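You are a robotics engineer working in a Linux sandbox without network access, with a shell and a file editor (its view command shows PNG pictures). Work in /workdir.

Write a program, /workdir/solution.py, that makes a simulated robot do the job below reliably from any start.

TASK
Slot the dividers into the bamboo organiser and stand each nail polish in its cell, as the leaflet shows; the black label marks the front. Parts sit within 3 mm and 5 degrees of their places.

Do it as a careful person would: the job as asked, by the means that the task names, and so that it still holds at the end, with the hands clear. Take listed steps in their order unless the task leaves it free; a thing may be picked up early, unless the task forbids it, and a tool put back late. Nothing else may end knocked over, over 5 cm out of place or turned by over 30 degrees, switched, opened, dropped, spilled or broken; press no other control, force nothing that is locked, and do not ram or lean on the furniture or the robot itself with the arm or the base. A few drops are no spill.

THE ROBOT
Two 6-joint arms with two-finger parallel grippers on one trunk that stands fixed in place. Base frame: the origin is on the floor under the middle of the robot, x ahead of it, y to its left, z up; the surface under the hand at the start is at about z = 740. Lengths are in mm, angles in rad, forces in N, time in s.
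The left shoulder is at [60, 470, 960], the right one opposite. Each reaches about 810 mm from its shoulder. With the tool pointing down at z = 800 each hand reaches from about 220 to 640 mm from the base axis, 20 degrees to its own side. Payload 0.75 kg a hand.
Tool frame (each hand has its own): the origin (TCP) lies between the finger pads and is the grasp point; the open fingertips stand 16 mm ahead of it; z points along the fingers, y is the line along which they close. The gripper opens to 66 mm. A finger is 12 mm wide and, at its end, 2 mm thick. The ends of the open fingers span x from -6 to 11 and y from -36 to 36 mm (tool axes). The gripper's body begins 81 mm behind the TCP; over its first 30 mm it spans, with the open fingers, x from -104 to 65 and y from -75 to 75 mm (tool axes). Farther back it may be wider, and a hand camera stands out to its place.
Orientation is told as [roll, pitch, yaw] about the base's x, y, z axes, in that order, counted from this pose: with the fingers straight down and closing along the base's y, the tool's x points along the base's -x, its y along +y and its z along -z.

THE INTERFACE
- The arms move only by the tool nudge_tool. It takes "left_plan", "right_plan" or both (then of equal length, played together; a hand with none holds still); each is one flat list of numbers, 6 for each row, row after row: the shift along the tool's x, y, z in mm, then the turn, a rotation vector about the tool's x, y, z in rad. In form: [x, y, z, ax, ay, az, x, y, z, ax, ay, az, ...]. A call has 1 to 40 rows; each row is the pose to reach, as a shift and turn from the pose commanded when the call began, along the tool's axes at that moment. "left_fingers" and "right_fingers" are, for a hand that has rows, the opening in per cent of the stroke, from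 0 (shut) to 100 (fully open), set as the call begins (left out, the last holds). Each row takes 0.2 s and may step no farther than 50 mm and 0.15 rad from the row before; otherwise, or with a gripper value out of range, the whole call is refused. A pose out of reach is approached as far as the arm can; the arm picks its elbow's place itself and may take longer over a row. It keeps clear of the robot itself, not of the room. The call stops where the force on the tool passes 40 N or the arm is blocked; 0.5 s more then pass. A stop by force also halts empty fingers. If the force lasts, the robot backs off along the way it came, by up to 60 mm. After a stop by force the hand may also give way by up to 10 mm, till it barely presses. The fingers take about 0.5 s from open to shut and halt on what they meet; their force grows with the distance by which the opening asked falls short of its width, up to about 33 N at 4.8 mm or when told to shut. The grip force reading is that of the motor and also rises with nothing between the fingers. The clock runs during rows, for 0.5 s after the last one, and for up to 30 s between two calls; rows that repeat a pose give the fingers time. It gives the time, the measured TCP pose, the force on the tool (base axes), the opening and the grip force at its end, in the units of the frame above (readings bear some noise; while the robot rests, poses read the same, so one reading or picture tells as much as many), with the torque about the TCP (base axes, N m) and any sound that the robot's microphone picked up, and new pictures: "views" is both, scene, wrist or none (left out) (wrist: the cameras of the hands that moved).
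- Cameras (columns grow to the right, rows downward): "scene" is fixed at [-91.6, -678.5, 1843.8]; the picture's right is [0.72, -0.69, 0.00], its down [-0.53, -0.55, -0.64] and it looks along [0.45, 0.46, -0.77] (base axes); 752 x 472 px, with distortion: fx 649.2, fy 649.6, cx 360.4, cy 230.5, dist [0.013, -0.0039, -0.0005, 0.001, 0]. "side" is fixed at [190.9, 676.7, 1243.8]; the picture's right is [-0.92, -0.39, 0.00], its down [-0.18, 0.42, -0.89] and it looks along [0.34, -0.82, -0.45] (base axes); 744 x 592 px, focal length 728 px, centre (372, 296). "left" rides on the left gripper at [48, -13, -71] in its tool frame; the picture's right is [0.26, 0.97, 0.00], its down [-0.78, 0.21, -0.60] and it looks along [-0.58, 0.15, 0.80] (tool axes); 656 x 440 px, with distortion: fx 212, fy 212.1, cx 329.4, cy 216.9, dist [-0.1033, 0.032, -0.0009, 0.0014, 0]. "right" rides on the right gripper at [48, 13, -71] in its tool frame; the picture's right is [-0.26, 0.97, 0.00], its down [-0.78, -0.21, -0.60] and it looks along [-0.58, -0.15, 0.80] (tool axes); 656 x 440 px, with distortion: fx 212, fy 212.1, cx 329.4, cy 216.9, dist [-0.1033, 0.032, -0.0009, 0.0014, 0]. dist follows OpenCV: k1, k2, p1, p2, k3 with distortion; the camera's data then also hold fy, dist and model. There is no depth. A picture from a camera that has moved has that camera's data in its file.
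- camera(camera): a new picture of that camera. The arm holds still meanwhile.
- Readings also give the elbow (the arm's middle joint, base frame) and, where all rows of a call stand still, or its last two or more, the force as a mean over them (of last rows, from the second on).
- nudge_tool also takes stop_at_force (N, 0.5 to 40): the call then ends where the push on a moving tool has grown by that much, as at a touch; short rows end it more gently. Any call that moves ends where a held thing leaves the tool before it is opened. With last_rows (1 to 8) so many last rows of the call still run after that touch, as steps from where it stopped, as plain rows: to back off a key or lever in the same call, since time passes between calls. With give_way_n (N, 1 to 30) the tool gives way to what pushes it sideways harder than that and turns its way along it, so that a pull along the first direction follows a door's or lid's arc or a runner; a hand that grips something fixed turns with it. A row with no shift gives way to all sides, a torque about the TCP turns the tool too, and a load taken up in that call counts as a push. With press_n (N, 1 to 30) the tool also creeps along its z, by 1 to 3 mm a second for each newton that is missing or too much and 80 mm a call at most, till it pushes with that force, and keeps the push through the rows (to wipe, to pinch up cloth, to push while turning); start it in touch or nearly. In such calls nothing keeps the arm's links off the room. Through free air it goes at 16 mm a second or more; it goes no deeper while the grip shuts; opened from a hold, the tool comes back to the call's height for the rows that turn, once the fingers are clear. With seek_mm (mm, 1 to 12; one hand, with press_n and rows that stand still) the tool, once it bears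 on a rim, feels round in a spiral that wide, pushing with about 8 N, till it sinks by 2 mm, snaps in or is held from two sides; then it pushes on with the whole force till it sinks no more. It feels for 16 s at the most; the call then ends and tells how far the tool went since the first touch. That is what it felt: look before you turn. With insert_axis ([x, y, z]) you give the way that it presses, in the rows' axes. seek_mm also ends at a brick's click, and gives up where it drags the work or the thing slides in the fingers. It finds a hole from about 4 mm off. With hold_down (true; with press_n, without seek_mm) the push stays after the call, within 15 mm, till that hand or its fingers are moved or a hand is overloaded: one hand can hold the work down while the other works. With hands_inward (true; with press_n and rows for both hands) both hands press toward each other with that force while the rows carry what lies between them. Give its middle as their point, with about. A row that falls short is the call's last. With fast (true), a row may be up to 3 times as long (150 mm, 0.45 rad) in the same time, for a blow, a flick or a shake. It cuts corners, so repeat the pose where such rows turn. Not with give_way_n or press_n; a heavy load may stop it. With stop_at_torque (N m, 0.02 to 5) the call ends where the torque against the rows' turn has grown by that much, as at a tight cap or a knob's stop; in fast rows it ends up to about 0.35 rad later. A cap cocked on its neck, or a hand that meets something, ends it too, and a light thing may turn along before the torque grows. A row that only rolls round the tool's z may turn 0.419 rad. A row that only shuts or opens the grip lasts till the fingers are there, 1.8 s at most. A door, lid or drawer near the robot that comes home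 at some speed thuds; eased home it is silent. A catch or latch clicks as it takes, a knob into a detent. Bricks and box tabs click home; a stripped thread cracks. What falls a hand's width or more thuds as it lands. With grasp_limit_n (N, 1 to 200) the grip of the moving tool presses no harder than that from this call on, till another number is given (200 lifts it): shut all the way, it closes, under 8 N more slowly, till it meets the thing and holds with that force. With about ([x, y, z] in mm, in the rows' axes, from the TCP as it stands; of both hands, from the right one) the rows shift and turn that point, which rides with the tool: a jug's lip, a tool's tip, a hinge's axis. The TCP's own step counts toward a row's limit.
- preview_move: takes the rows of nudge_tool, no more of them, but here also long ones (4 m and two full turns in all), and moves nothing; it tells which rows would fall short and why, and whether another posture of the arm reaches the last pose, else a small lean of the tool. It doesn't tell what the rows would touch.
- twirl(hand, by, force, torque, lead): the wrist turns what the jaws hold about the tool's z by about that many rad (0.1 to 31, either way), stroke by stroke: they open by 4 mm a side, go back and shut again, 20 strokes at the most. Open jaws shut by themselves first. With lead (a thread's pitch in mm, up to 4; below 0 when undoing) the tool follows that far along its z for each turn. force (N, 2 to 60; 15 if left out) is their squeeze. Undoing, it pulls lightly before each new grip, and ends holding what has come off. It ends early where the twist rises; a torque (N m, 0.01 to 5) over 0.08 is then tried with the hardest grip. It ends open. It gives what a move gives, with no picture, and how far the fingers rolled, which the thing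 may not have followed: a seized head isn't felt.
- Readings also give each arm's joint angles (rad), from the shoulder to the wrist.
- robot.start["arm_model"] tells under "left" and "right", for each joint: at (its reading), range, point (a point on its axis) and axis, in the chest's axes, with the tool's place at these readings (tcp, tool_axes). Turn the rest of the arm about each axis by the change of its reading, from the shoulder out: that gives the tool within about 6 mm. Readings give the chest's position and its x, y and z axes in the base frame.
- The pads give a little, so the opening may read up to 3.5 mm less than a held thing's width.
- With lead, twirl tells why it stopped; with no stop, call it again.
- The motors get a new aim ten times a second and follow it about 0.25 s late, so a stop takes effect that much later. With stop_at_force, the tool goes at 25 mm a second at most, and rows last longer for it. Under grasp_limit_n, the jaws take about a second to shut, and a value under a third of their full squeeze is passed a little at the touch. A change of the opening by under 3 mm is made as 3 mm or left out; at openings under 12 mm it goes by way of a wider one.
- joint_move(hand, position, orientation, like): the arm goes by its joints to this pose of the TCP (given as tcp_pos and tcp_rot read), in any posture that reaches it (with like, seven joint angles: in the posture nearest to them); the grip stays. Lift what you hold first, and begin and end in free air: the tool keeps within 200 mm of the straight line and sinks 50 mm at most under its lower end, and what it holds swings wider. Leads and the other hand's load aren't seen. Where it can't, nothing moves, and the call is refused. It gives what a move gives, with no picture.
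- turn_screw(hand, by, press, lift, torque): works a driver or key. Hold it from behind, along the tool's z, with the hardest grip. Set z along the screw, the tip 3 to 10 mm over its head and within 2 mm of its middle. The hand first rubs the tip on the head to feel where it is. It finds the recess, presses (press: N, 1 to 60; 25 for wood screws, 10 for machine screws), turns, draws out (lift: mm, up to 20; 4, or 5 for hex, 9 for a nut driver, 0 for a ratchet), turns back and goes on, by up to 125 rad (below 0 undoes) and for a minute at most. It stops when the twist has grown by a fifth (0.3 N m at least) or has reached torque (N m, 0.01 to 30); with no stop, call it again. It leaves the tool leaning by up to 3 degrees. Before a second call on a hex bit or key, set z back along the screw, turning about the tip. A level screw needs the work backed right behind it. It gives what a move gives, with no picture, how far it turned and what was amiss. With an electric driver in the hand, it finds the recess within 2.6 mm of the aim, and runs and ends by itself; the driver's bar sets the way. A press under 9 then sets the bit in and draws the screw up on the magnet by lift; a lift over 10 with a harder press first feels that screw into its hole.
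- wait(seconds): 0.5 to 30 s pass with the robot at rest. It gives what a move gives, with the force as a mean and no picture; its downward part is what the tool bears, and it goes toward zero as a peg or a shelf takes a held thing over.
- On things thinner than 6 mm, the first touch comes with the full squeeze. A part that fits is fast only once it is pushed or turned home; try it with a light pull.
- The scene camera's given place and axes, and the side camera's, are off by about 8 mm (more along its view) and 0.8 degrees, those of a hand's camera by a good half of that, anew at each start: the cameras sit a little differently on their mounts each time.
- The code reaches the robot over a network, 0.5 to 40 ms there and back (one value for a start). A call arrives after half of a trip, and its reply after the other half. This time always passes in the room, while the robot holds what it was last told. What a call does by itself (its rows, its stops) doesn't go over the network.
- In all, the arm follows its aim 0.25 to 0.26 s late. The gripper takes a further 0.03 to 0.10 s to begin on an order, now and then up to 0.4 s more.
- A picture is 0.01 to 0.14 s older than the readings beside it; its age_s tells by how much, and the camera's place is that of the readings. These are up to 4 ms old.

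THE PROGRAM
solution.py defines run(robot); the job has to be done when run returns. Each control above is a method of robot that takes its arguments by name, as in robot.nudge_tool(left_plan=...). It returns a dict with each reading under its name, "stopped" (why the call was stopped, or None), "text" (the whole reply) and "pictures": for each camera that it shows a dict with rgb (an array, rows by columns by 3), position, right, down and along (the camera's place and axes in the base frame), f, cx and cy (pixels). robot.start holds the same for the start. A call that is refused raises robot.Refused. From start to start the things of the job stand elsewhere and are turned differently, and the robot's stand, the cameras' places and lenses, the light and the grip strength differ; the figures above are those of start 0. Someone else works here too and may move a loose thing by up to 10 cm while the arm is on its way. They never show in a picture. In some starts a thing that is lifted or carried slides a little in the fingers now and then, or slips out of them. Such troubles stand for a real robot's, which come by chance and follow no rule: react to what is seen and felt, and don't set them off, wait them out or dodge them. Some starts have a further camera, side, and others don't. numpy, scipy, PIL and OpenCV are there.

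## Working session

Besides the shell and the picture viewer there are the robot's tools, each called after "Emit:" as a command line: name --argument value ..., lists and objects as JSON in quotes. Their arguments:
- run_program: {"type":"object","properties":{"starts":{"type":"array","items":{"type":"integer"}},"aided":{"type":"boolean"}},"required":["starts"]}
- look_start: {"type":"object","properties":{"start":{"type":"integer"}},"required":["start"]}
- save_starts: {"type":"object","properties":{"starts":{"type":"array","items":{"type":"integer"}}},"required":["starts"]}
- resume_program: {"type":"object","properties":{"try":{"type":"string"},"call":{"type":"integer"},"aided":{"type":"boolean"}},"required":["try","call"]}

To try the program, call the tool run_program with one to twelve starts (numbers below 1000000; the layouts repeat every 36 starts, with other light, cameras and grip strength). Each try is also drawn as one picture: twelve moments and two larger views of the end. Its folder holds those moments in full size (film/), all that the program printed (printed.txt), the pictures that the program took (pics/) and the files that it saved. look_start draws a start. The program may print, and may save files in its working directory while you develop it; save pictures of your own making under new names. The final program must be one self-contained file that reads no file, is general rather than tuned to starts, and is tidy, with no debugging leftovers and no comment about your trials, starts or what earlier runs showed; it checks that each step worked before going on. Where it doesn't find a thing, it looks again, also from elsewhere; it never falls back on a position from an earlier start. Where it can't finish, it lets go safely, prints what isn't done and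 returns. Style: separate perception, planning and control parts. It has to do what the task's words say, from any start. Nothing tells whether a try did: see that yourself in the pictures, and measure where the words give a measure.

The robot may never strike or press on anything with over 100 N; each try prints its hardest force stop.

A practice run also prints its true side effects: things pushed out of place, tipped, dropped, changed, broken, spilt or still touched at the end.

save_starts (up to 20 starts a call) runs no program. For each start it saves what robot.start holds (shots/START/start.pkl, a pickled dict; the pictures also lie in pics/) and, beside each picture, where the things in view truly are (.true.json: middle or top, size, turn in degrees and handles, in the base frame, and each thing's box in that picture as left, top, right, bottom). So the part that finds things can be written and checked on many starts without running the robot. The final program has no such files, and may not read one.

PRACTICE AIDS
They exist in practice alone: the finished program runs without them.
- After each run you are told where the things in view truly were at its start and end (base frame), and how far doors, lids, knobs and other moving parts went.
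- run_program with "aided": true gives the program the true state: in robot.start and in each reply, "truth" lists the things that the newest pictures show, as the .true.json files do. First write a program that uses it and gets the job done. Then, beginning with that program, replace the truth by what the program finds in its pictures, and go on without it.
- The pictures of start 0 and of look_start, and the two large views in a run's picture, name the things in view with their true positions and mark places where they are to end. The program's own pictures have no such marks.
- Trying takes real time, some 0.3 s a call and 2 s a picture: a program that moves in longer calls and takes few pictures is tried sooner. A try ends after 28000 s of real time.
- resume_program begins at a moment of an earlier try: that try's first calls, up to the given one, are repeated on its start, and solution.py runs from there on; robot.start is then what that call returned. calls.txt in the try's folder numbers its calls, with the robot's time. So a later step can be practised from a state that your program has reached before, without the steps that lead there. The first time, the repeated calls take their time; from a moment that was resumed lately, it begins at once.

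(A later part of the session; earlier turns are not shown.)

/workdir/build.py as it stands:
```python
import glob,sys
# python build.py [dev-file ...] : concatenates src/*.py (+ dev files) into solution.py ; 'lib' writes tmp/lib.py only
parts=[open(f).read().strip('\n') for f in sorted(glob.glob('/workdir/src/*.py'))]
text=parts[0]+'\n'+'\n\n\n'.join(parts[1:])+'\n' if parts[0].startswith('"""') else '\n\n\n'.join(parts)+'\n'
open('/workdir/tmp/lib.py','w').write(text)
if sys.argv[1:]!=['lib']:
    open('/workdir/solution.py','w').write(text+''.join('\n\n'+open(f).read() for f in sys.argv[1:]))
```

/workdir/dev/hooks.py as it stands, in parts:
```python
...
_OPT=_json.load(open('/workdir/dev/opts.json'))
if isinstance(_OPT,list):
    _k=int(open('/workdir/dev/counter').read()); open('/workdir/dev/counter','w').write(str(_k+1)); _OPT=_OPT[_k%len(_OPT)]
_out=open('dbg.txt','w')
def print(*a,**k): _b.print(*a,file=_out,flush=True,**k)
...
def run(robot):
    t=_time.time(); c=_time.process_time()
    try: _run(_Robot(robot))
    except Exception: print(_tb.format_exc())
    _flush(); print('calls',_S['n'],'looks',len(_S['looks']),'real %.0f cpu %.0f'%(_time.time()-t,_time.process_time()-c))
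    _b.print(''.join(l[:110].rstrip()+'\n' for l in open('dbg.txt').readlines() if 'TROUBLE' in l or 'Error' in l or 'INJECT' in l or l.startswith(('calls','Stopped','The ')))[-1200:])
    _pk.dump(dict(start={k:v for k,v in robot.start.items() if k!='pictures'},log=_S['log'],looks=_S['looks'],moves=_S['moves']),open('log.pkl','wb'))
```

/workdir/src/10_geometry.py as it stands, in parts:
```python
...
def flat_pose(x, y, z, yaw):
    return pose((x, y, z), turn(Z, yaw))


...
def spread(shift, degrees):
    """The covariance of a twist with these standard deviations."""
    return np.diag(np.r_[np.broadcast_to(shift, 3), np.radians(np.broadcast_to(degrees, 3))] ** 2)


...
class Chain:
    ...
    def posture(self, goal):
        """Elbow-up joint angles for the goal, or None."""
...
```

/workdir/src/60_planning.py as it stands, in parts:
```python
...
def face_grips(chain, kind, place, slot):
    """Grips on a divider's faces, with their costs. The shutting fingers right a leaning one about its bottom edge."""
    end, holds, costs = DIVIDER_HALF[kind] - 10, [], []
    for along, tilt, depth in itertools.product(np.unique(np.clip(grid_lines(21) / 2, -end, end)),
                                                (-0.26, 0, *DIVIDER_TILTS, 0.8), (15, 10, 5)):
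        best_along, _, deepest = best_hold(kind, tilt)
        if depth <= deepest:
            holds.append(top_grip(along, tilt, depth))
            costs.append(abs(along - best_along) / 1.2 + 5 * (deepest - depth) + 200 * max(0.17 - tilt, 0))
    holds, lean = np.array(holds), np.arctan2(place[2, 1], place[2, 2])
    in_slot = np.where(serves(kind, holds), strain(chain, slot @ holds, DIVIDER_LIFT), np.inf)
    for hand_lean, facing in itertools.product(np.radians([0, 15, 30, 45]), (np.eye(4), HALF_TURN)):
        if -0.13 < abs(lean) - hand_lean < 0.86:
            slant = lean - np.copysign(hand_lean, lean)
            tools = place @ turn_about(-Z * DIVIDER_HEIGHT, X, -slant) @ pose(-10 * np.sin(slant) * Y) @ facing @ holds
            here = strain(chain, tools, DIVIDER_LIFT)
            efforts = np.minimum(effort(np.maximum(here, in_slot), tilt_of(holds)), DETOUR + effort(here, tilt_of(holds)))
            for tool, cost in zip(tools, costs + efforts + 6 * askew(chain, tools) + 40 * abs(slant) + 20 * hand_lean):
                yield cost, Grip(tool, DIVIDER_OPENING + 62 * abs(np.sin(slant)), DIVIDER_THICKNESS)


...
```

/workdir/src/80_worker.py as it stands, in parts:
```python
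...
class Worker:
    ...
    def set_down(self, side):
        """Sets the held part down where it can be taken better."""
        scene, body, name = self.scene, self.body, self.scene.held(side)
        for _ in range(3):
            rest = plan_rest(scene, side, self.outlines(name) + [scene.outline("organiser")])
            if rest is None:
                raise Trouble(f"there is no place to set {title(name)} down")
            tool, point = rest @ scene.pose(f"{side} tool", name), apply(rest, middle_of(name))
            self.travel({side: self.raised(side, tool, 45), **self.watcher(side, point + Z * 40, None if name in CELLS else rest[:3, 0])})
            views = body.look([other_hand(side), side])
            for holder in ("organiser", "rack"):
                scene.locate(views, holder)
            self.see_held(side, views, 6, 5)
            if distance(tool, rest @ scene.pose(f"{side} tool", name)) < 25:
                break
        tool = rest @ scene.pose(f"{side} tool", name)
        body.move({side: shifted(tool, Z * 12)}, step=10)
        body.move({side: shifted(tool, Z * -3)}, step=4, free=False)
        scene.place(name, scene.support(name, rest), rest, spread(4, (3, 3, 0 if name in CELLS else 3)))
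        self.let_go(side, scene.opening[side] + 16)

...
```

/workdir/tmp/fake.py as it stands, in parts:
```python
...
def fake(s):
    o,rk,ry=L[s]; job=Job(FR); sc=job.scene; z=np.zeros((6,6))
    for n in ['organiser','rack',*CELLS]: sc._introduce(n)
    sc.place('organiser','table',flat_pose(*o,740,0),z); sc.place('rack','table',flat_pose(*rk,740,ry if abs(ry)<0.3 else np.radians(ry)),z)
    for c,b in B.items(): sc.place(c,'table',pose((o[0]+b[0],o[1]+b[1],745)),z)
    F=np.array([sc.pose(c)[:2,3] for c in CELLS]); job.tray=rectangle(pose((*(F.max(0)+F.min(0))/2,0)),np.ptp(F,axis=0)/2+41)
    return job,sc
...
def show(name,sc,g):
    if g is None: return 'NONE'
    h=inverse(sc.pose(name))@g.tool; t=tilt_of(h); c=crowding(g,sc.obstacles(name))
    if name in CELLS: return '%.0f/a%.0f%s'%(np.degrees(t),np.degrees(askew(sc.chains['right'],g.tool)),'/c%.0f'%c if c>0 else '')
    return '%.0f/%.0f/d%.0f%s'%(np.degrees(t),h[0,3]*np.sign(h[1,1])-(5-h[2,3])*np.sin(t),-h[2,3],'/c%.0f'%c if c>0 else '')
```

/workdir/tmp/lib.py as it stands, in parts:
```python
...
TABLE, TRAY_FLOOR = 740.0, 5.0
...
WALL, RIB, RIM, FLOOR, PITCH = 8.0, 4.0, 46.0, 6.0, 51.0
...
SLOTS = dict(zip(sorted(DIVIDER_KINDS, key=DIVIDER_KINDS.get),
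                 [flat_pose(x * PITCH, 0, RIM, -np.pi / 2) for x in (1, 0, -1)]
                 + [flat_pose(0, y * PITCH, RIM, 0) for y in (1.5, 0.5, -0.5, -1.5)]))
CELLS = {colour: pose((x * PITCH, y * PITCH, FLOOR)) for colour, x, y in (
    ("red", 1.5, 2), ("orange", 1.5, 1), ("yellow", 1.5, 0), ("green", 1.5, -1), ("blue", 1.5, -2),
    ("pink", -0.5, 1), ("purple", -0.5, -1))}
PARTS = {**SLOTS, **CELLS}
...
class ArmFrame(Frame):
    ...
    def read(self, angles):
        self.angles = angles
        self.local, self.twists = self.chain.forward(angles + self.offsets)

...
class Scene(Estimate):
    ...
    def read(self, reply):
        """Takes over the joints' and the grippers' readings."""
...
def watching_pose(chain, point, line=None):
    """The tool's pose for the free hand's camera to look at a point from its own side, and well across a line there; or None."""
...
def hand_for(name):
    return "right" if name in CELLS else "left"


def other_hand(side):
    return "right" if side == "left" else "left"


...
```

```bash
cd /workdir/tmp && cat > t30.py <<'EOF'
from fake import *
job,sc=fake(3); ch=sc.chains
for org in ((328,-72,15),(296,-8,0),(328,-16,-10),(328,-24,-15)):
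    O=flat_pose(org[0],org[1],740,np.radians(org[2])); out=[]
    for name,p in PARTS.items():
        g=O@p; side=other_hand(hand_for(name)); t=watching_pose(ch[side],np.r_[g[:2,3],TABLE+RIM+15],g[:3,0] if name in SLOTS else None)
        q=ch[side].posture(t); out.append('%.1f/%.1f/%.1f'%tuple(q[3:]))
    print(org,' '.join(out))
EOF
python t30.py; cd ..; python build.py dev/hooks.py
```

```text
(328, -72, 15) 0.4/0.7/-1.0 0.8/1.8/-2.1 0.8/1.7/-2.2 1.0/1.3/-2.0 1.0/1.4/-2.1 0.9/1.5/-2.2 0.8/1.6/-2.2 0.9/1.5/-2.0 1.0/1.4/-1.9 1.0/1.4/-1.8 1.0/1.4/-1.7 1.0/1.4/-1.6 1.0/1.3/-2.0 1.1/1.2/-1.8
(296, -8, 0) 0.9/1.8/-1.9 0.9/1.7/-2.0 0.9/1.6/-2.1 1.1/1.2/-1.9 1.0/1.3/-2.0 1.0/1.4/-2.1 0.9/1.4/-2.2 0.9/1.5/-2.1 0.9/1.5/-2.0 1.0/1.4/-2.0 1.0/1.3/-1.9 1.0/1.3/-1.8 1.0/1.3/-2.1 1.1/1.2/-2.0
(328, -16, -10) 0.9/1.7/-2.0 0.9/1.6/-2.0 0.9/1.5/-2.1 1.0/1.3/-1.9 1.0/1.3/-2.0 1.0/1.4/-2.1 0.9/1.5/-2.2 0.9/1.6/-2.0 0.9/1.5/-1.9 1.0/1.4/-1.9 1.0/1.4/-1.8 1.0/1.3/-1.7 1.0/1.4/-2.1 1.1/1.2/-2.0
(328, -24, -15) 0.9/1.7/-2.0 0.9/1.6/-2.0 0.9/1.5/-2.1 1.0/1.3/-1.9 1.0/1.4/-2.0 1.0/1.4/-2.1 0.9/1.5/-2.2 0.9/1.6/-2.0 1.0/1.5/-1.9 1.0/1.4/-1.9 1.0/1.3/-1.8 1.0/1.3/-1.7 1.0/1.4/-2.1 1.1/1.2/-1.9
```

Emit:
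run_program --starts '[51]' --aided true

```text
start 51: the program ran to its end; ended at 706 s after 375 calls; force stops 0; side effects: none; picture: runs/027_start51/film.png
truly, at the start (base frame, mm): long divider middle [611.0, 375.0, 765.0], turned 0.0 degrees; long divider middle [611.0, 309.0, 765.0], turned 0.0 degrees; long divider middle [611.0, 243.0, 765.0], turned 0.0 degrees; short divider middle [612.0, 408.0, 765.0], turned 0.0 degrees; short divider middle [611.0, 342.0, 765.0], turned 0.0 degrees; short divider middle [611.0, 276.0, 765.0], turned 0.0 degrees; short divider middle [611.0, 210.0, 765.0], turned 0.0 degrees; nail polish bottle middle [642.0, -287.0, 784.0], turned -90.0 degrees; nail polish bottle middle [578.0, -213.0, 784.0], turned -90.0 degrees; nail polish bottle middle [514.0, -287.0, 784.0], turned -90.0 degrees; nail polish bottle middle [706.0, -213.0, 784.0], turned -90.0 degrees; nail polish bottle middle [514.0, -213.0, 784.0], turned -90.0 degrees; nail polish bottle middle [578.0, -287.0, 784.0], turned -90.0 degrees; nail polish bottle middle [642.0, -213.0, 784.0], turned -90.0 degrees; divider tray middle [611.0, 309.0, 749.0], turned -90.0 degrees; bamboo organiser middle [590.0, 10.0, 763.0], turned -90.0 degrees
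truly, at the end (base frame, mm): long divider middle [283.0, -12.0, 766.0], turned 81.0 degrees; long divider middle [334.0, -21.0, 766.0], turned 81.0 degrees; long divider middle [384.0, -29.0, 766.0], turned 81.0 degrees; short divider middle [612.0, 408.0, 765.0], turned 0.0 degrees; short divider middle [611.0, 342.0, 765.0], turned 0.0 degrees; short divider middle [611.0, 277.0, 765.0], turned 0.0 degrees; short divider middle [611.0, 210.0, 765.0], turned 0.0 degrees; nail polish bottle middle [642.0, -287.0, 784.0], turned -90.0 degrees; nail polish bottle middle [578.0, -213.0, 784.0], turned -90.0 degrees; nail polish bottle middle [514.0, -287.0, 784.0], turned -90.0 degrees; nail polish bottle middle [706.0, -213.0, 784.0], turned -90.0 degrees; nail polish bottle middle [514.0, -213.0, 784.0], turned -90.0 degrees; nail polish bottle middle [578.0, -287.0, 784.0], turned -90.0 degrees; nail polish bottle middle [642.0, -213.0, 784.0], turned -90.0 degrees; divider tray middle [611.0, 309.0, 749.0], turned -90.0 degrees; white tray middle [610.0, -250.0, 745.0], turned -90.0 degrees
[38] INJECTED DROP
[41] TROUBLE long divider 2 slipped out of the fingers
[70] TROUBLE long divider 2 cannot be brought to its place as it is held
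[78] TROUBLE long divider 2 is not in the fingers
[107] TROUBLE long divider 2 cannot be brought to its place as it is held
[148] INJECTED DROP
[151] TROUBLE long divider 4 slipped out of the fingers
[180] TROUBLE long divider 4 cannot be brought to its place as it is held
[207] TROUBLE long divider 4 does not find its second groove
[237] INJECTED DROP
[240] TROUBLE long divider 6 slipped out of the fingers
[268] TROUBLE long divider 6 cannot be brought to its place as it is held
[286] TROUBLE long divider 6 cannot be brought to its place as it is held
[303] TROUBLE long divider 6 cannot be brought to its place as it is held
[320] TROUBLE long divider 6 cannot be brought to its place as it is held
[337] TROUBLE long divider 6 cannot be brought to its place as it is held
calls 375 looks 127 real 615 cpu 46
```

```bash
cd /workdir && grep -v "orgr [0-9.]*/[0-9]* s[0-9.-]* $\|rack [0-9.]*/[0-9]* s[0-9.-]* $\|is_in_gr" runs/027_start51/dbg.txt | sed -n 18,260p | cut -c1-160 | grep -v "^   \[" ; grep -n "^   \[\(26[0-9]\|27[0-9]\|28[0-9]\)\]" runs/027_start51/dbg.txt | cut -c1-150
```

```text
      suspect [329. 286. 745.] z-axis [-0.39  0.92  0.06] x-axis [-0.92 -0.39 -0.01]
[54] t=101 take divider 2
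      grip divider 2 [349. 249. 741.] z-axis [ 0.36 -0.93  0.  ] x-axis [-0.93 -0.36 -0.  ] open 56 width 40 crowd 0 held [ -4. -12. -20.] tilt -94
[62] t=117 hover divider 2
[62] t=117 set_down left
      rest [349.  77. 787.] z-axis [ 0.16  0.99 -0.  ] x-axis [ 0.99 -0.16 -0.  ]
[70] TROUBLE long divider 2 cannot be brought to its place as it is held
[70] t=138 take divider 2
      grip divider 2 [349.  77. 787.] z-axis [ 0.16  0.99 -0.  ] x-axis [ 0.99 -0.16 -0.  ] open 63 width 5 crowd 32 held [-26. -13. -17.] tilt 0
[78] TROUBLE long divider 2 is not in the fingers
[80] t=160 seek divider 2
      suspect [333.  10. 784.] z-axis [-0.07 -0.95  0.31] x-axis [-1.    0.09  0.03]
[92] t=183 take divider 2
      grip divider 2 [344.  56. 785.] z-axis [ 0.07  0.99 -0.11] x-axis [-1.    0.07  0.  ] open 56 width 40 crowd 0 held [ -3.  12. -20.] tilt 169
[100] t=200 hover divider 2
[100] t=200 set_down left
      rest [350.  77. 788.] z-axis [ 0.16  0.99 -0.  ] x-axis [-0.99  0.16  0.  ]
[107] TROUBLE long divider 2 cannot be brought to its place as it is held
[107] t=210 take divider 2
      grip divider 2 [350.  77. 788.] z-axis [ 0.16  0.99 -0.  ] x-axis [-0.99  0.16  0.  ] open 63 width 5 crowd 37 held [ 26.  13. -17.] tilt 0
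[115] t=224 hover divider 2
      hover       along 2.5 side [-2.1 -2. ] up [ 3.7 21.8] F [3.3, -5.1, -5.6]
      hover       along 1.6 side [-1.5 -1.5] up [20.9 33.9] F [-4.3, 7.0, 2.4]
      enter_near_groove along 0.4 side [ 0.3 -0.2] up [-9.9  5.7] F [14.1, -22.6, -3.2]
      enter_far_groove along 0.4 side [ 0.3 -0.2] up [-9.9  5.7] F [14.1, -22.6, -3.2]
      enter_far_groove along 0.9 side [-0.6 -0.6] up [-10.1   5.3] F [4.0, -8.2, 3.3]
      enter_far_groove along 0.1 side [ 0. -0.] up [-8.  -5.1] F [-3.0, 3.1, 1.9]
[133] t=253 push_home divider 2
      push_home   along 0.1 side [ 0. -0.] up [-8.  -5.1] F [-3.0, 3.1, 1.9]
      push_home   along 0.8 side [0.8 0.5] up [-40.4 -39.5] F [1.8, -3.2, 4.7]
      push_home   along 0.8 side [0.8 0.5] up [-40.4 -39.5] F [1.8, -3.2, 4.7]
      error       along 0.5 side [0.8 0.4] up [-39.9 -39.7] F [-1.7, 2.7, -6.8]
      error divider 2 0.3 [ 0.8 -0.5  0.2]
[138] t=260 take divider 4
      grip divider 4 [610. 314. 784.] z-axis [0. 0. 1.] x-axis [ 1.  0. -0.] open 19 width 5 crowd 5 held [  3.  -0. -15.] tilt 10
[146] t=278 hover divider 4
[148] INJECTED DROP
[151] TROUBLE long divider 4 slipped out of the fingers
[152] t=293 seek divider 4
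      suspect [600. 328. 749.] z-axis [0.01 1.   0.05] x-axis [-1.    0.01  0.05]
[164] t=311 take divider 4
      grip divider 4 [606. 287. 759.] z-axis [-0.02 -1.   -0.01] x-axis [-1.    0.02  0.  ] open 56 width 40 crowd 1 held [118. -12. -20.] tilt -90
[172] t=328 hover divider 4
[172] t=328 set_down left
      rest [348.  77. 788.] z-axis [ 0.16  0.99 -0.  ] x-axis [ 0.99 -0.16 -0.  ]
[180] TROUBLE long divider 4 cannot be brought to its place as it is held
[180] t=348 take divider 4
      grip divider 4 [348.  77. 788.] z-axis [ 0.16  0.99 -0.  ] x-axis [ 0.99 -0.16 -0.  ] open 63 width 5 crowd 36 held [ -0. -13. -17.] tilt 0
[189] t=368 hover divider 4
      hover       along 1.7 side [-0.6 -1.5] up [11.8 19.6] F [12.6, -20.6, -3.0]
      hover       along 2.5 side [-0.8 -0.6] up [20.3 35.9] F [-0.4, -0.3, 3.4]
      enter_near_groove along 4.1 side [1.9 0.9] up [-6.3 15.8] F [10.7, -21.3, -1.6]
      enter_far_groove along 4.1 side [1.9 0.9] up [-6.3 15.8] F [10.7, -21.3, -1.6]
      enter_far_groove along 4.1 side [1.3 1. ] up [-5.4 10.6] F [-9.7, 13.2, 0.5]
      enter_far_groove along 3.7 side [ 1.6 -3.1] up [-6.4  0.3] F [-9.9, 14.9, 2.4]
[207] TROUBLE long divider 4 does not find its second groove
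[208] t=400 hover divider 4
      hover       along 2.6 side [-0.  1.] up [23.4 39.6] F [1.2, -0.7, 3.4]
      enter_near_groove along -0.4 side [-0.2  0.1] up [-4.1  5.6] F [10.6, -21.3, -3.3]
      enter_far_groove along -0.4 side [-0.2  0.1] up [-4.1  5.6] F [10.6, -21.3, -3.3]
      enter_far_groove along 0.1 side [-0.7 -1.6] up [-6.7  5. ] F [0.6, -0.6, 5.0]
      enter_far_groove along -0.4 side [-0.1 -0.4] up [-8.2 -6.5] F [-10.5, 16.1, 1.0]
[222] t=422 push_home divider 4
      push_home   along -0.4 side [-0.1 -0.4] up [-8.2 -6.5] F [-10.5, 16.1, 1.0]
      push_home   along 0.0 side [-0.1  0.2] up [-41.4 -40.8] F [0.8, -1.8, 8.7]
      push_home   along 0.0 side [-0.1  0.2] up [-41.4 -40.8] F [0.8, -1.8, 8.7]
      error       along -0.4 side [0.1 0.3] up [-40.1 -40.2] F [0.3, 0.2, -6.5]
      error divider 4 -0.1 [ 0.1  0.3 -0.2]
[227] t=430 take divider 6
      grip divider 6 [610. 379. 783.] z-axis [0. 0. 1.] x-axis [ 1.  0. -0.] open 19 width 5 crowd 5 held [  3.  -0. -15.] tilt 10
[235] t=447 hover divider 6
[237] INJECTED DROP
[240] TROUBLE long divider 6 slipped out of the fingers
[241] t=464 seek divider 6
      suspect [284. -37. 772.] z-axis [-0.97 -0.24 -0.05] x-axis [-0.22  0.95 -0.22]
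[253] t=482 take divider 6
      grip divider 6 [285. -38. 772.] z-axis [-0.93 -0.26 -0.26] x-axis [-0.22  0.96 -0.17] open 56 width 40 crowd 1 held [-55. -12. -20.] tilt 139
[261] t=499 hover divider 6
[261] t=499 set_down left
      rest [349.  77. 788.] z-axis [ 0.16  0.99 -0.  ] x-axis [ 0.99 -0.16 -0.01]
[268] TROUBLE long divider 6 cannot be brought to its place as it is held
[268] t=515 take divider 6
      grip divider 6 [349.  77. 788.] z-axis [ 0.16  0.99 -0.  ] x-axis [ 0.99 -0.16 -0.01] open 63 width 5 crowd 38 held [ 26. -13. -17.] tilt 0
      grip divider 6 [349.  78. 788.] z-axis [ 0.16  0.98 -0.08] x-axis [ 0.99 -0.16 -0.  ] open 56 width 40 crowd 0 held [-48. -12. -20.] tilt 0
[279] t=540 hover divider 6
[279] t=540 set_down left
      rest [349.  77. 789.] z-axis [ 0.16  0.99 -0.  ] x-axis [ 0.99 -0.16 -0.  ]
[286] TROUBLE long divider 6 cannot be brought to its place as it is held
[286] t=551 take divider 6
      grip divider 6 [349.  77. 789.] z-axis [ 0.16  0.99 -0.  ] x-axis [ 0.99 -0.16 -0.  ] open 63 width 5 crowd 36 held [ 26. -13. -17.] tilt 0
      grip divider 6 [349.  79. 788.] z-axis [ 0.15  0.98 -0.08] x-axis [ 0.99 -0.16 -0.  ] open 56 width 40 crowd 0 held [-48. -12. -20.] tilt 0
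[296] t=568 hover divider 6
[296] t=568 set_down left
      rest [349.  77. 788.] z-axis [ 0.16  0.99 -0.  ] x-axis [ 0.99 -0.16 -0.  ]
[303] TROUBLE long divider 6 cannot be brought to its place as it is held
[303] t=579 take divider 6
      grip divider 6 [349.  77. 788.] z-axis [ 0.16  0.99 -0.  ] x-axis [ 0.99 -0.16 -0.  ] open 63 width 5 crowd 36 held [ 26. -13. -17.] tilt 0
      grip divider 6 [349.  79. 788.] z-axis [ 0.15  0.98 -0.08] x-axis [ 0.99 -0.15 -0.  ] open 56 width 40 crowd 0 held [-48. -12. -20.] tilt 0
[313] t=596 hover divider 6
[313] t=596 set_down left
      rest [349.  77. 788.] z-axis [ 0.16  0.99 -0.  ] x-axis [ 0.99 -0.16 -0.  ]
[320] TROUBLE long divider 6 cannot be brought to its place as it is held
[320] t=606 take divider 6
      grip divider 6 [349.  77. 788.] z-axis [ 0.16  0.99 -0.  ] x-axis [ 0.99 -0.16 -0.  ] open 63 width 5 crowd 36 held [ 26. -13. -17.] tilt 0
      grip divider 6 [349.  79. 788.] z-axis [ 0.15  0.98 -0.08] x-axis [ 0.99 -0.15 -0.  ] open 56 width 40 crowd 0 held [-48. -12. -20.] tilt 0
[330] t=624 hover divider 6
[330] t=624 set_down left
      rest [349.  77. 788.] z-axis [ 0.16  0.99 -0.  ] x-axis [ 0.99 -0.16 -0.  ]
[337] TROUBLE long divider 6 cannot be brought to its place as it is held
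[337] t=634 take divider 6
      grip divider 6 [349.  77. 788.] z-axis [ 0.16  0.99 -0.  ] x-axis [ 0.99 -0.16 -0.  ] open 63 width 5 crowd 37 held [ 26. -13. -17.] tilt 0
[345] t=648 hover divider 6
      hover       along 1.2 side [-0.9 -2.5] up [17.3 15.3] F [8.6, -18.9, -1.5]
      hover       along 2.3 side [-1.5 -0.4] up [22.6 38.7] F [-0.6, -1.5, 3.5]
      enter_near_groove along 0.5 side [0.3 2.3] up [-9. 10.] F [2.0, -5.1, -6.2]
      enter_far_groove along 0.5 side [0.3 2.3] up [-9. 10.] F [2.0, -5.1, -6.2]
      enter_far_groove along 0.1 side [-0.3 -1.1] up [-8.4  5.6] F [-7.0, 14.6, 0.9]
      enter_far_groove along -0.2 side [ 0.1 -0.9] up [-10.   -6.4] F [-7.0, 13.6, 1.2]
[363] t=678 push_home divider 6
      push_home   along -0.2 side [ 0.1 -0.9] up [-10.   -6.4] F [-7.0, 13.6, 1.2]
      push_home   along -0.3 side [ 0.3 -0.1] up [-40.  -40.2] F [-3.5, 3.8, 9.4]
      push_home   along -0.3 side [ 0.3 -0.1] up [-40.  -40.2] F [-3.5, 3.8, 9.4]
      error       along -0.7 side [ 0.1 -0.2] up [-40.  -40.1] F [-0.6, 0.4, -7.3]
      error divider 6 0.0 [-0.   0.7 -0. ]
[368] t=685 inspect ['divider 2', 'divider 4', 'divider 6']
      error       along -0.0 side [0.1 0.1] up [-39.7 -39.4] F [0.8, -2.1, -6.8]
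      error divider 2 0.6 [0.1 0.1 0.5]
      error       along -0.1 side [0.2 0.1] up [-39.7 -39.6] F [0.8, -2.1, -6.8]
      error divider 4 0.4 [0.1 0.1 0.3]
      error       along -0.2 side [-0.1 -0. ] up [-39.8 -39.7] F [0.8, -2.1, -6.8]
      error divider 6 0.3 [-0.1  0.2  0.2]
[374] t=700 withdraw
calls 375 looks 127 real 615 cpu 46
226:   [263] right: orgr 0.72/409 s0.9 
227:   [264] left : orgr 0.94/717 s0.7 
228:   [263] right: rack 0.86/366 s1.5 
229:   [264] left : rack 0.00/0 s-1.0 
230:   [263] right: div6 0.58/111 s0.4 | div6 true-est [ 0.1 -0.4 -1.9] tilt 96
231:   [264] left : div6 0.79/211 s1.9 | div6 true-est [ 0.5 -0.2 -1.3] tilt 96
236:   [271] left : orgr 0.94/805 s1.0 div6 0.90/223 s1.3 | div6 true-est [ 1.6 -1.6 -1.7] tilt 90
238:   [273] left : orgr 0.90/838 s2.0 div6 0.80/268 s4.1 | div6 true-est [ 1.2 -0.4 -0.2] tilt 90
239:   [275] left : orgr 0.90/724 s0.8 div6 0.85/294 s3.8 | div6 true-est [ 1.1 -0.3 -0.2] tilt 90
243:   [281] right: orgr 0.72/375 s1.1 
244:   [282] left : orgr 0.93/604 s1.3 
245:   [281] right: rack 0.82/359 s1.0 
246:   [282] left : rack 0.00/0 s-1.0 
247:   [281] right: div6 0.63/118 s0.8 | div6 true-est [1.4 0.3 1.6] tilt 84
248:   [282] left : div6 0.78/261 s5.1 | div6 true-est [ 0.4 -0.3 -0.2] tilt 84
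253:   [288] left : orgr 0.94/810 s1.1 div6 0.86/222 s1.4 | div6 true-est [ 1.2 -2.3 -1.6] tilt 90
```

```bash
cd /workdir && python - <<'EOF'
def sub(p,old,new):
    s=open(p).read(); assert s.count(old)==1,(p,old,s.count(old)); open(p,'w').write(s.replace(old,new))
sub('src/60_planning.py','hand_lean < 0.86:','hand_lean < 0.95:')
sub('src/80_worker.py','spread(4, (3, 3, 0 if name in CELLS else 3))','spread(4, (1.5, 1.5, 0 if name in CELLS else 1.5))')
sub('dev/hooks.py','''if isinstance(_OPT,list):
    _k=int(open('/workdir/dev/counter').read()); open('/workdir/dev/counter','w').write(str(_k+1)); _OPT=_OPT[_k%len(_OPT)]
''','')
sub('dev/hooks.py','''    t=_time.time(); c=_time.process_time()
''','''    global _OPT
    if isinstance(_OPT,list):
        _k=int(open('/workdir/dev/counter').read()); open('/workdir/dev/counter','w').write(str(_k+1)); _OPT=_OPT[_k%len(_OPT)]
    print('OPT',_OPT); t=_time.time(); c=_time.process_time()
''')
EOF
echo -n 0 > dev/counter; cat > dev/opts.json <<'EOF'
[{"seek":12,"drop":{"divider 1":[["rack",0,-92,95,0,10,15]],"divider 5":[["organiser",-25,-10,105,-10,10,10]],"orange":[["organiser",10,-30,135,40,20,15]],"pink":[["organiser",-40,-70,130,40,20,0]]}},
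 {"seek":12,"drop":{"divider 4":[["rack",0,3,80,0,10,0]],"divider 3":[["base",380,200,880,-20,10,0]],"yellow":[["base",500,-250,860,10,20,10]],"green":[["organiser",20,-60,160,40,20,0]]}}]
EOF
python build.py dev/hooks.py
```

```text
(no output)
```

Emit:
run_program --starts '[43,62]' --aided true

```text
start 43: the program ran to its end; ended at 664 s after 361 calls; force stops 5, the hardest at 55 N; side effects: none; picture: runs/028_start43/film.png
truly, at the start (base frame, mm): long divider middle [561.0, 330.0, 765.0], turned -1.0 degrees; long divider middle [560.0, 264.0, 765.0], turned -1.0 degrees; long divider middle [559.0, 198.0, 765.0], turned -1.0 degrees; short divider middle [562.0, 363.0, 765.0], turned -1.0 degrees; short divider middle [561.0, 297.0, 765.0], turned -1.0 degrees; short divider middle [560.0, 231.0, 765.0], turned -1.0 degrees; short divider middle [559.0, 165.0, 765.0], turned -1.0 degrees; nail polish bottle middle [592.0, -337.0, 784.0], turned -90.0 degrees; nail polish bottle middle [528.0, -263.0, 784.0], turned -90.0 degrees; nail polish bottle middle [464.0, -337.0, 784.0], turned -90.0 degrees; nail polish bottle middle [656.0, -263.0, 784.0], turned -90.0 degrees; nail polish bottle middle [464.0, -263.0, 784.0], turned -90.0 degrees; nail polish bottle middle [528.0, -337.0, 784.0], turned -90.0 degrees; nail polish bottle middle [592.0, -263.0, 784.0], turned -90.0 degrees; divider tray middle [560.0, 264.0, 749.0], turned -91.0 degrees; bamboo organiser middle [540.0, -40.0, 763.0], turned -90.0 degrees
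truly, at the end (base frame, mm): long divider middle [268.0, -11.0, 766.0], turned -99.0 degrees; long divider middle [318.0, -19.0, 766.0], turned -99.0 degrees; long divider middle [368.0, -27.0, 766.0], turned -99.0 degrees; short divider middle [562.0, 363.0, 765.0], turned -1.0 degrees; short divider middle [561.0, 297.0, 765.0], turned -1.0 degrees; short divider middle [560.0, 231.0, 765.0], turned -1.0 degrees; short divider middle [331.0, 56.0, 786.0], turned -9.0 degrees; nail polish bottle middle [592.0, -337.0, 784.0], turned -90.0 degrees; nail polish bottle middle [528.0, -263.0, 784.0], turned -90.0 degrees; nail polish bottle middle [464.0, -337.0, 784.0], turned -90.0 degrees; nail polish bottle middle [656.0, -263.0, 784.0], turned -90.0 degrees; nail polish bottle middle [464.0, -263.0, 784.0], turned -90.0 degrees; nail polish bottle middle [528.0, -337.0, 784.0], turned -90.0 degrees; nail polish bottle middle [592.0, -263.0, 784.0], turned -90.0 degrees; white tray middle [560.0, -300.0, 745.0], turned -90.0 degrees; divider tray middle [560.0, 264.0, 749.0], turned -91.0 degrees
[119] INJECTED DROP
[122] TROUBLE short divider 1 slipped out of the fingers
[166] TROUBLE short divider 1 cannot be brought to its place as it is held
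[195] TROUBLE stopped in row 8 (left hand): the force on the tool passed its limit at 55 N (the readings are f
[217] TROUBLE stopped in row 9 (left hand): the force on the tool passed its limit at 49 N (the readings are f
[229] TROUBLE short divider 1 does not find its first groove
[246] TROUBLE stopped in row 8 (left hand): the force on the tool passed its limit at 50 N (the readings are f
[255] TROUBLE short divider 1 cannot be brought to its place as it is held
[279] TROUBLE stopped in row 6 (left hand): the force on the tool passed its limit at 40 N (the readings are f
[297] TROUBLE short divider 1 slipped out of the fingers
[316] TROUBLE stopped in row 8 (left hand): the force on the tool passed its limit at 40 N (the readings are f
[338] TROUBLE short divider 1 slipped out of the fingers
[358] TROUBLE short divider 1 slipped out of the fingers
Stopped: short divider 1 slipped out of the fingers. Not in place: short divider 1, short divider 3, short div
calls 361 looks 128 real 661 cpu 46

start 62: the program ran to its end; ended at 1040 s after 533 calls; force stops 0; side effects: none; picture: runs/028_start62/film.png
truly, at the start (base frame, mm): long divider middle [548.0, 223.0, 765.0], turned 2.0 degrees; long divider middle [550.0, 157.0, 765.0], turned 2.0 degrees; long divider middle [553.0, 91.0, 765.0], turned 2.0 degrees; short divider middle [546.0, 256.0, 765.0], turned 2.0 degrees; short divider middle [549.0, 190.0, 765.0], turned 2.0 degrees; short divider middle [551.0, 124.0, 765.0], turned 2.0 degrees; short divider middle [554.0, 58.0, 765.0], turned 2.0 degrees; nail polish bottle middle [592.0, -437.0, 784.0], turned -90.0 degrees; nail polish bottle middle [528.0, -363.0, 784.0], turned -90.0 degrees; nail polish bottle middle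 [464.0, -437.0, 784.0], turned -90.0 degrees; nail polish bottle middle [656.0, -363.0, 784.0], turned -90.0 degrees; nail polish bottle middle [464.0, -363.0, 784.0], turned -90.0 degrees; nail polish bottle middle [528.0, -437.0, 784.0], turned -90.0 degrees; nail polish bottle middle [592.0, -363.0, 784.0], turned -90.0 degrees; bamboo organiser middle [540.0, -140.0, 763.0], turned -90.0 degrees; divider tray middle [550.0, 157.0, 749.0], turned -88.0 degrees
truly, at the end (base frame, mm): long divider middle [343.0, -97.0, 766.0], turned -153.0 degrees; long divider middle [367.0, -142.0, 790.0], turned -153.0 degrees; long divider middle [390.0, -187.0, 766.0], turned -153.0 degrees; short divider middle [546.0, 258.0, 765.0], turned 2.0 degrees; short divider middle [548.0, 192.0, 765.0], turned 2.0 degrees; short divider middle [389.0, -130.0, 792.0], turned -63.0 degrees; short divider middle [434.0, -107.0, 793.0], turned -63.0 degrees; nail polish bottle middle [592.0, -437.0, 784.0], turned -90.0 degrees; nail polish bottle middle [528.0, -363.0, 784.0], turned -90.0 degrees; nail polish bottle middle [464.0, -437.0, 784.0], turned -90.0 degrees; nail polish bottle middle [656.0, -363.0, 784.0], turned -90.0 degrees; nail polish bottle middle [464.0, -363.0, 784.0], turned -90.0 degrees; nail polish bottle middle [528.0, -437.0, 784.0], turned -90.0 degrees; nail polish bottle middle [592.0, -363.0, 784.0], turned -90.0 degrees; white tray middle [560.0, -400.0, 745.0], turned -90.0 degrees; bamboo organiser middle [367.0, -142.0, 763.0], turned -153.0 degrees
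[77] INJECTED DROP
[80] TROUBLE long divider 4 slipped out of the fingers
[145] TROUBLE long divider 6 does not find its second groove
[217] TROUBLE short divider 1 does not find its second groove
[248] INJECTED DROP
[251] TROUBLE short divider 3 slipped out of the fingers
[280] TROUBLE short divider 3 cannot be brought to its place as it is held
[298] TROUBLE short divider 3 cannot be brought to its place as it is held
[316] TROUBLE short divider 3 cannot be brought to its place as it is held
[334] TROUBLE short divider 3 cannot be brought to its place as it is held
[352] TROUBLE short divider 3 cannot be brought to its place as it is held
[370] TROUBLE short divider 3 cannot be brought to its place as it is held
[388] TROUBLE short divider 3 cannot be brought to its place as it is held
[419] TROUBLE short divider 3 does not go all the way down
[436] TROUBLE short divider 3 does not go all the way down
[482] TROUBLE short divider 3 does not stay where it is seen
[532] TROUBLE short divider 3 does not stay where it is seen
Stopped: short divider 3 does not stay where it is seen. Not in place: short divider 3, short divider 5, short
calls 533 looks 204 real 1018 cpu 124
```

```bash
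cd /workdir && cat > tmp/show.sh <<'EOF'
#!/bin/bash
# show.sh run from to [all]
awk -v a=$2 -v b=$3 'match($0,/\[[0-9]+\]/) && RSTART<5 {n=substr($0,RSTART+1,RLENGTH-2)+0} n>=a && n<=b' /workdir/runs/$1/dbg.txt | if [ -n "$4" ]; then cat; else grep -v "^   \[\|is_in_gr\|  error       along\|  push_home"; fi | cut -c1-170
EOF
chmod +x tmp/show.sh; tmp/show.sh 028_start43 105 361
```

```text
      error divider 6 0.0 [0.5 0.5 0. ]
[109] t=205 take divider 1
      grip divider 1 [565. 168. 787.] z-axis [-0. -0.  1.] x-axis [ 1.   -0.01  0.  ] open 19 width 5 crowd 0 held [-22.   0. -15.] tilt 10
[117] t=220 hover divider 1
[119] INJECTED DROP
[122] TROUBLE short divider 1 slipped out of the fingers
[123] t=235 seek divider 1
      suspect [769.  47. 821.] z-axis [0.44 0.07 0.9 ] x-axis [ 0.12  0.98 -0.13]
      suspect [767.  50. 824.] z-axis [0.35 0.1  0.93] x-axis [ 0.06  0.99 -0.13]
      suspect [588. 145. 763.] z-axis [ 0.05 -0.88  0.47] x-axis [-1.   -0.05  0.01]
[151] t=282 take divider 1
      grip divider 1 [587. 184. 762.] z-axis [-0.02  1.   -0.03] x-axis [-1.   -0.02 -0.  ] open 56 width 40 crowd 0 held [ 25.  14. -20.] tilt 5
[159] t=298 hover divider 1
[159] t=298 set_down left
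      rest [347.  77. 790.] z-axis [0.18 0.98 0.  ] x-axis [-0.98  0.18 -0.01]
[166] TROUBLE short divider 1 cannot be brought to its place as it is held
[166] t=312 take divider 1
      grip divider 1 [347.  77. 790.] z-axis [0.18 0.98 0.  ] x-axis [-0.98  0.18 -0.01] open 63 width 5 crowd 37 held [ 26.  13. -17.] tilt -0
[174] t=325 hover divider 1
      hover       along 3.4 side [-0.1 -0.3] up [ 3.7 23.3] F [2.5, -2.5, 5.0]
      hover       along 5.9 side [1.2 1.8] up [24.9 39.7] F [0.8, -3.4, 5.2]
      enter_near_groove along 3.4 side [1.1 0.8] up [-13.1  10.5] F [11.9, -14.6, -4.1]
      enter_far_groove along 3.4 side [1.1 0.8] up [-13.1  10.5] F [11.9, -14.6, -4.1]
      enter_far_groove along 1.2 side [ 0.3 -0.3] up [-11.1   7.5] F [-5.0, 11.5, 2.3]
      enter_far_groove along -0.9 side [1.  0.9] up [ -9.5 -10.7] F [-6.6, 10.8, 1.0]
[192] t=353 push_home divider 1
[195] TROUBLE stopped in row 8 (left hand): the force on the tool passed its limit at 55 N (the readings are from after the stop); the commanded pose is now the measured 
[197] t=365 hover divider 1
      hover       along 0.6 side [ 0.3 -0.2] up [33.9 45.2] F [2.2, -1.2, 3.9]
      hover       along 3.9 side [-0.7 -0.8] up [24.7 41.2] F [1.3, -2.0, 5.4]
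      enter_near_groove along 1.7 side [ 0.4 -0.7] up [-11.1   7.5] F [9.1, -11.6, -4.9]
      enter_far_groove along 1.7 side [ 0.4 -0.7] up [-11.1   7.5] F [9.1, -11.6, -4.9]
      enter_far_groove along 1.6 side [-0.  1.] up [-10.1   6.8] F [-4.4, 11.3, -0.2]
      enter_far_groove along 1.3 side [ 0.3 -0.1] up [-11.1  -3.8] F [-5.5, 10.8, 1.2]
[215] t=390 push_home divider 1
[217] TROUBLE stopped in row 9 (left hand): the force on the tool passed its limit at 49 N (the readings are from after the stop); the commanded pose is now the measured 
[219] t=399 hover divider 1
      hover       along 5.6 side [0.9 1.2] up [22.1 45.5] F [1.1, -1.8, 4.2]
      enter_near_groove along -1.3 side [-1.9  1.9] up [-1.8  1. ] F [11.5, -12.4, -3.7]
[229] TROUBLE short divider 1 does not find its first groove
[230] t=415 hover divider 1
      hover       along 4.8 side [0.2 0.5] up [25.4 37.9] F [0.9, -3.1, 4.0]
      enter_near_groove along 1.3 side [-0.3 -2.4] up [-9.9  6.3] F [9.6, -12.3, -3.3]
      enter_far_groove along 1.3 side [-0.3 -2.4] up [-9.9  6.3] F [9.6, -12.3, -3.3]
      enter_far_groove along 1.1 side [-0.3  0.5] up [-8.9  5.7] F [6.0, -10.9, -5.6]
      enter_far_groove along 0.2 side [-0.1  0.8] up [-9.2 -5.1] F [-3.1, 6.7, 1.9]
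[244] t=438 push_home divider 1
[246] TROUBLE stopped in row 8 (left hand): the force on the tool passed its limit at 50 N (the readings are from after the stop); the commanded pose is now the measured 
[248] t=447 set_down left
      rest [315. 287. 780.] z-axis [0. 0. 1.] x-axis [ 0.15 -0.99  0.  ]
[255] TROUBLE short divider 1 cannot be brought to its place as it is held
[255] t=463 take divider 1
      grip divider 1 [315. 287. 780.] z-axis [0. 0. 1.] x-axis [ 0.15 -0.99  0.  ] open 19 width 5 crowd 0 held [-22.  -0. -15.] tilt 10
[263] t=479 hover divider 1
      hover       along 4.3 side [-1.8 -1.4] up [27.1 41.2] F [-3.6, 7.8, 2.7]
      enter_near_groove along 0.0 side [ 0.4 -0.7] up [-12.5   0.9] F [7.6, -11.7, -1.7]
      enter_far_groove along 0.0 side [ 0.4 -0.7] up [-12.5   0.9] F [7.6, -11.7, -1.7]
      enter_far_groove along 0.2 side [0.1 0.7] up [-13.7   0.1] F [8.4, -11.8, -4.4]
      enter_far_groove along -0.3 side [-0.5 -1.1] up [-12.9  -6.7] F [-2.8, 8.3, 4.9]
[277] t=505 push_home divider 1
[279] TROUBLE stopped in row 6 (left hand): the force on the tool passed its limit at 40 N (the readings are from after the stop); the commanded pose is now the measured 
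[281] t=514 hover divider 1
      hover       along 1.2 side [0.2 0.8] up [31.8 44.9] F [-0.3, 1.1, 4.1]
      enter_near_groove along 0.2 side [0.5 1.1] up [-12.8   3. ] F [4.0, -3.1, 3.7]
      enter_far_groove along 0.2 side [0.5 1.1] up [-12.8   3. ] F [4.0, -3.1, 3.7]
      enter_far_groove along 0.0 side [-0.2  0.2] up [-13.7   2.8] F [9.5, -12.6, -4.2]
      enter_far_groove along -0.6 side [-0.2 -0.9] up [-12.6  -6.3] F [-1.5, 3.2, 4.0]
[295] t=536 push_home divider 1
[297] TROUBLE short divider 1 slipped out of the fingers
[299] t=546 seek divider 1
[307] t=560 take divider 1
      grip divider 1 [339.  58. 808.] z-axis [-0.01  0.    1.  ] x-axis [ 0.99 -0.16  0.01] open 19 width 5 crowd 0 held [-22.  -0. -15.] tilt 10
[314] t=574 push_home divider 1
[316] TROUBLE stopped in row 8 (left hand): the force on the tool passed its limit at 40 N (the readings are from after the stop); the commanded pose is now the measured 
[318] t=582 hover divider 1
      hover       along -2.1 side [ 0.1 -0.5] up [36.4 49.1] F [-1.6, 2.0, 4.1]
      hover       along 2.0 side [ 0.1 -0.7] up [23.9 40.5] F [2.7, -3.1, 4.5]
      enter_near_groove along -0.6 side [0.5 0.7] up [-12.8   2.5] F [5.6, -6.1, 3.1]
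      enter_far_groove along -0.6 side [0.5 0.7] up [-12.8   2.5] F [5.6, -6.1, 3.1]
      enter_far_groove along -0.7 side [0.3 0.8] up [-13.   2.] F [7.6, -11.0, -4.2]
      enter_far_groove along -1.4 side [ 0.6 -0.6] up [-12.7  -8.1] F [-4.1, 8.8, 3.9]
[336] t=608 push_home divider 1
[338] TROUBLE short divider 1 slipped out of the fingers
[340] t=618 seek divider 1
[348] t=631 take divider 1
      grip divider 1 [339.  59. 808.] z-axis [-0.  0.  1.] x-axis [ 0.99 -0.15  0.01] open 19 width 5 crowd 0 held [-22.  -0. -15.] tilt 10
[355] t=646 push_home divider 1
[358] TROUBLE short divider 1 slipped out of the fingers
Stopped: short divider 1 slipped out of the fingers. Not in place: short divider 1, short divider 3, short divider 5, short divider 7, the red bottle, the orange bottle, 
[360] t=658 withdraw
calls 361 looks 128 real 661 cpu 46
```

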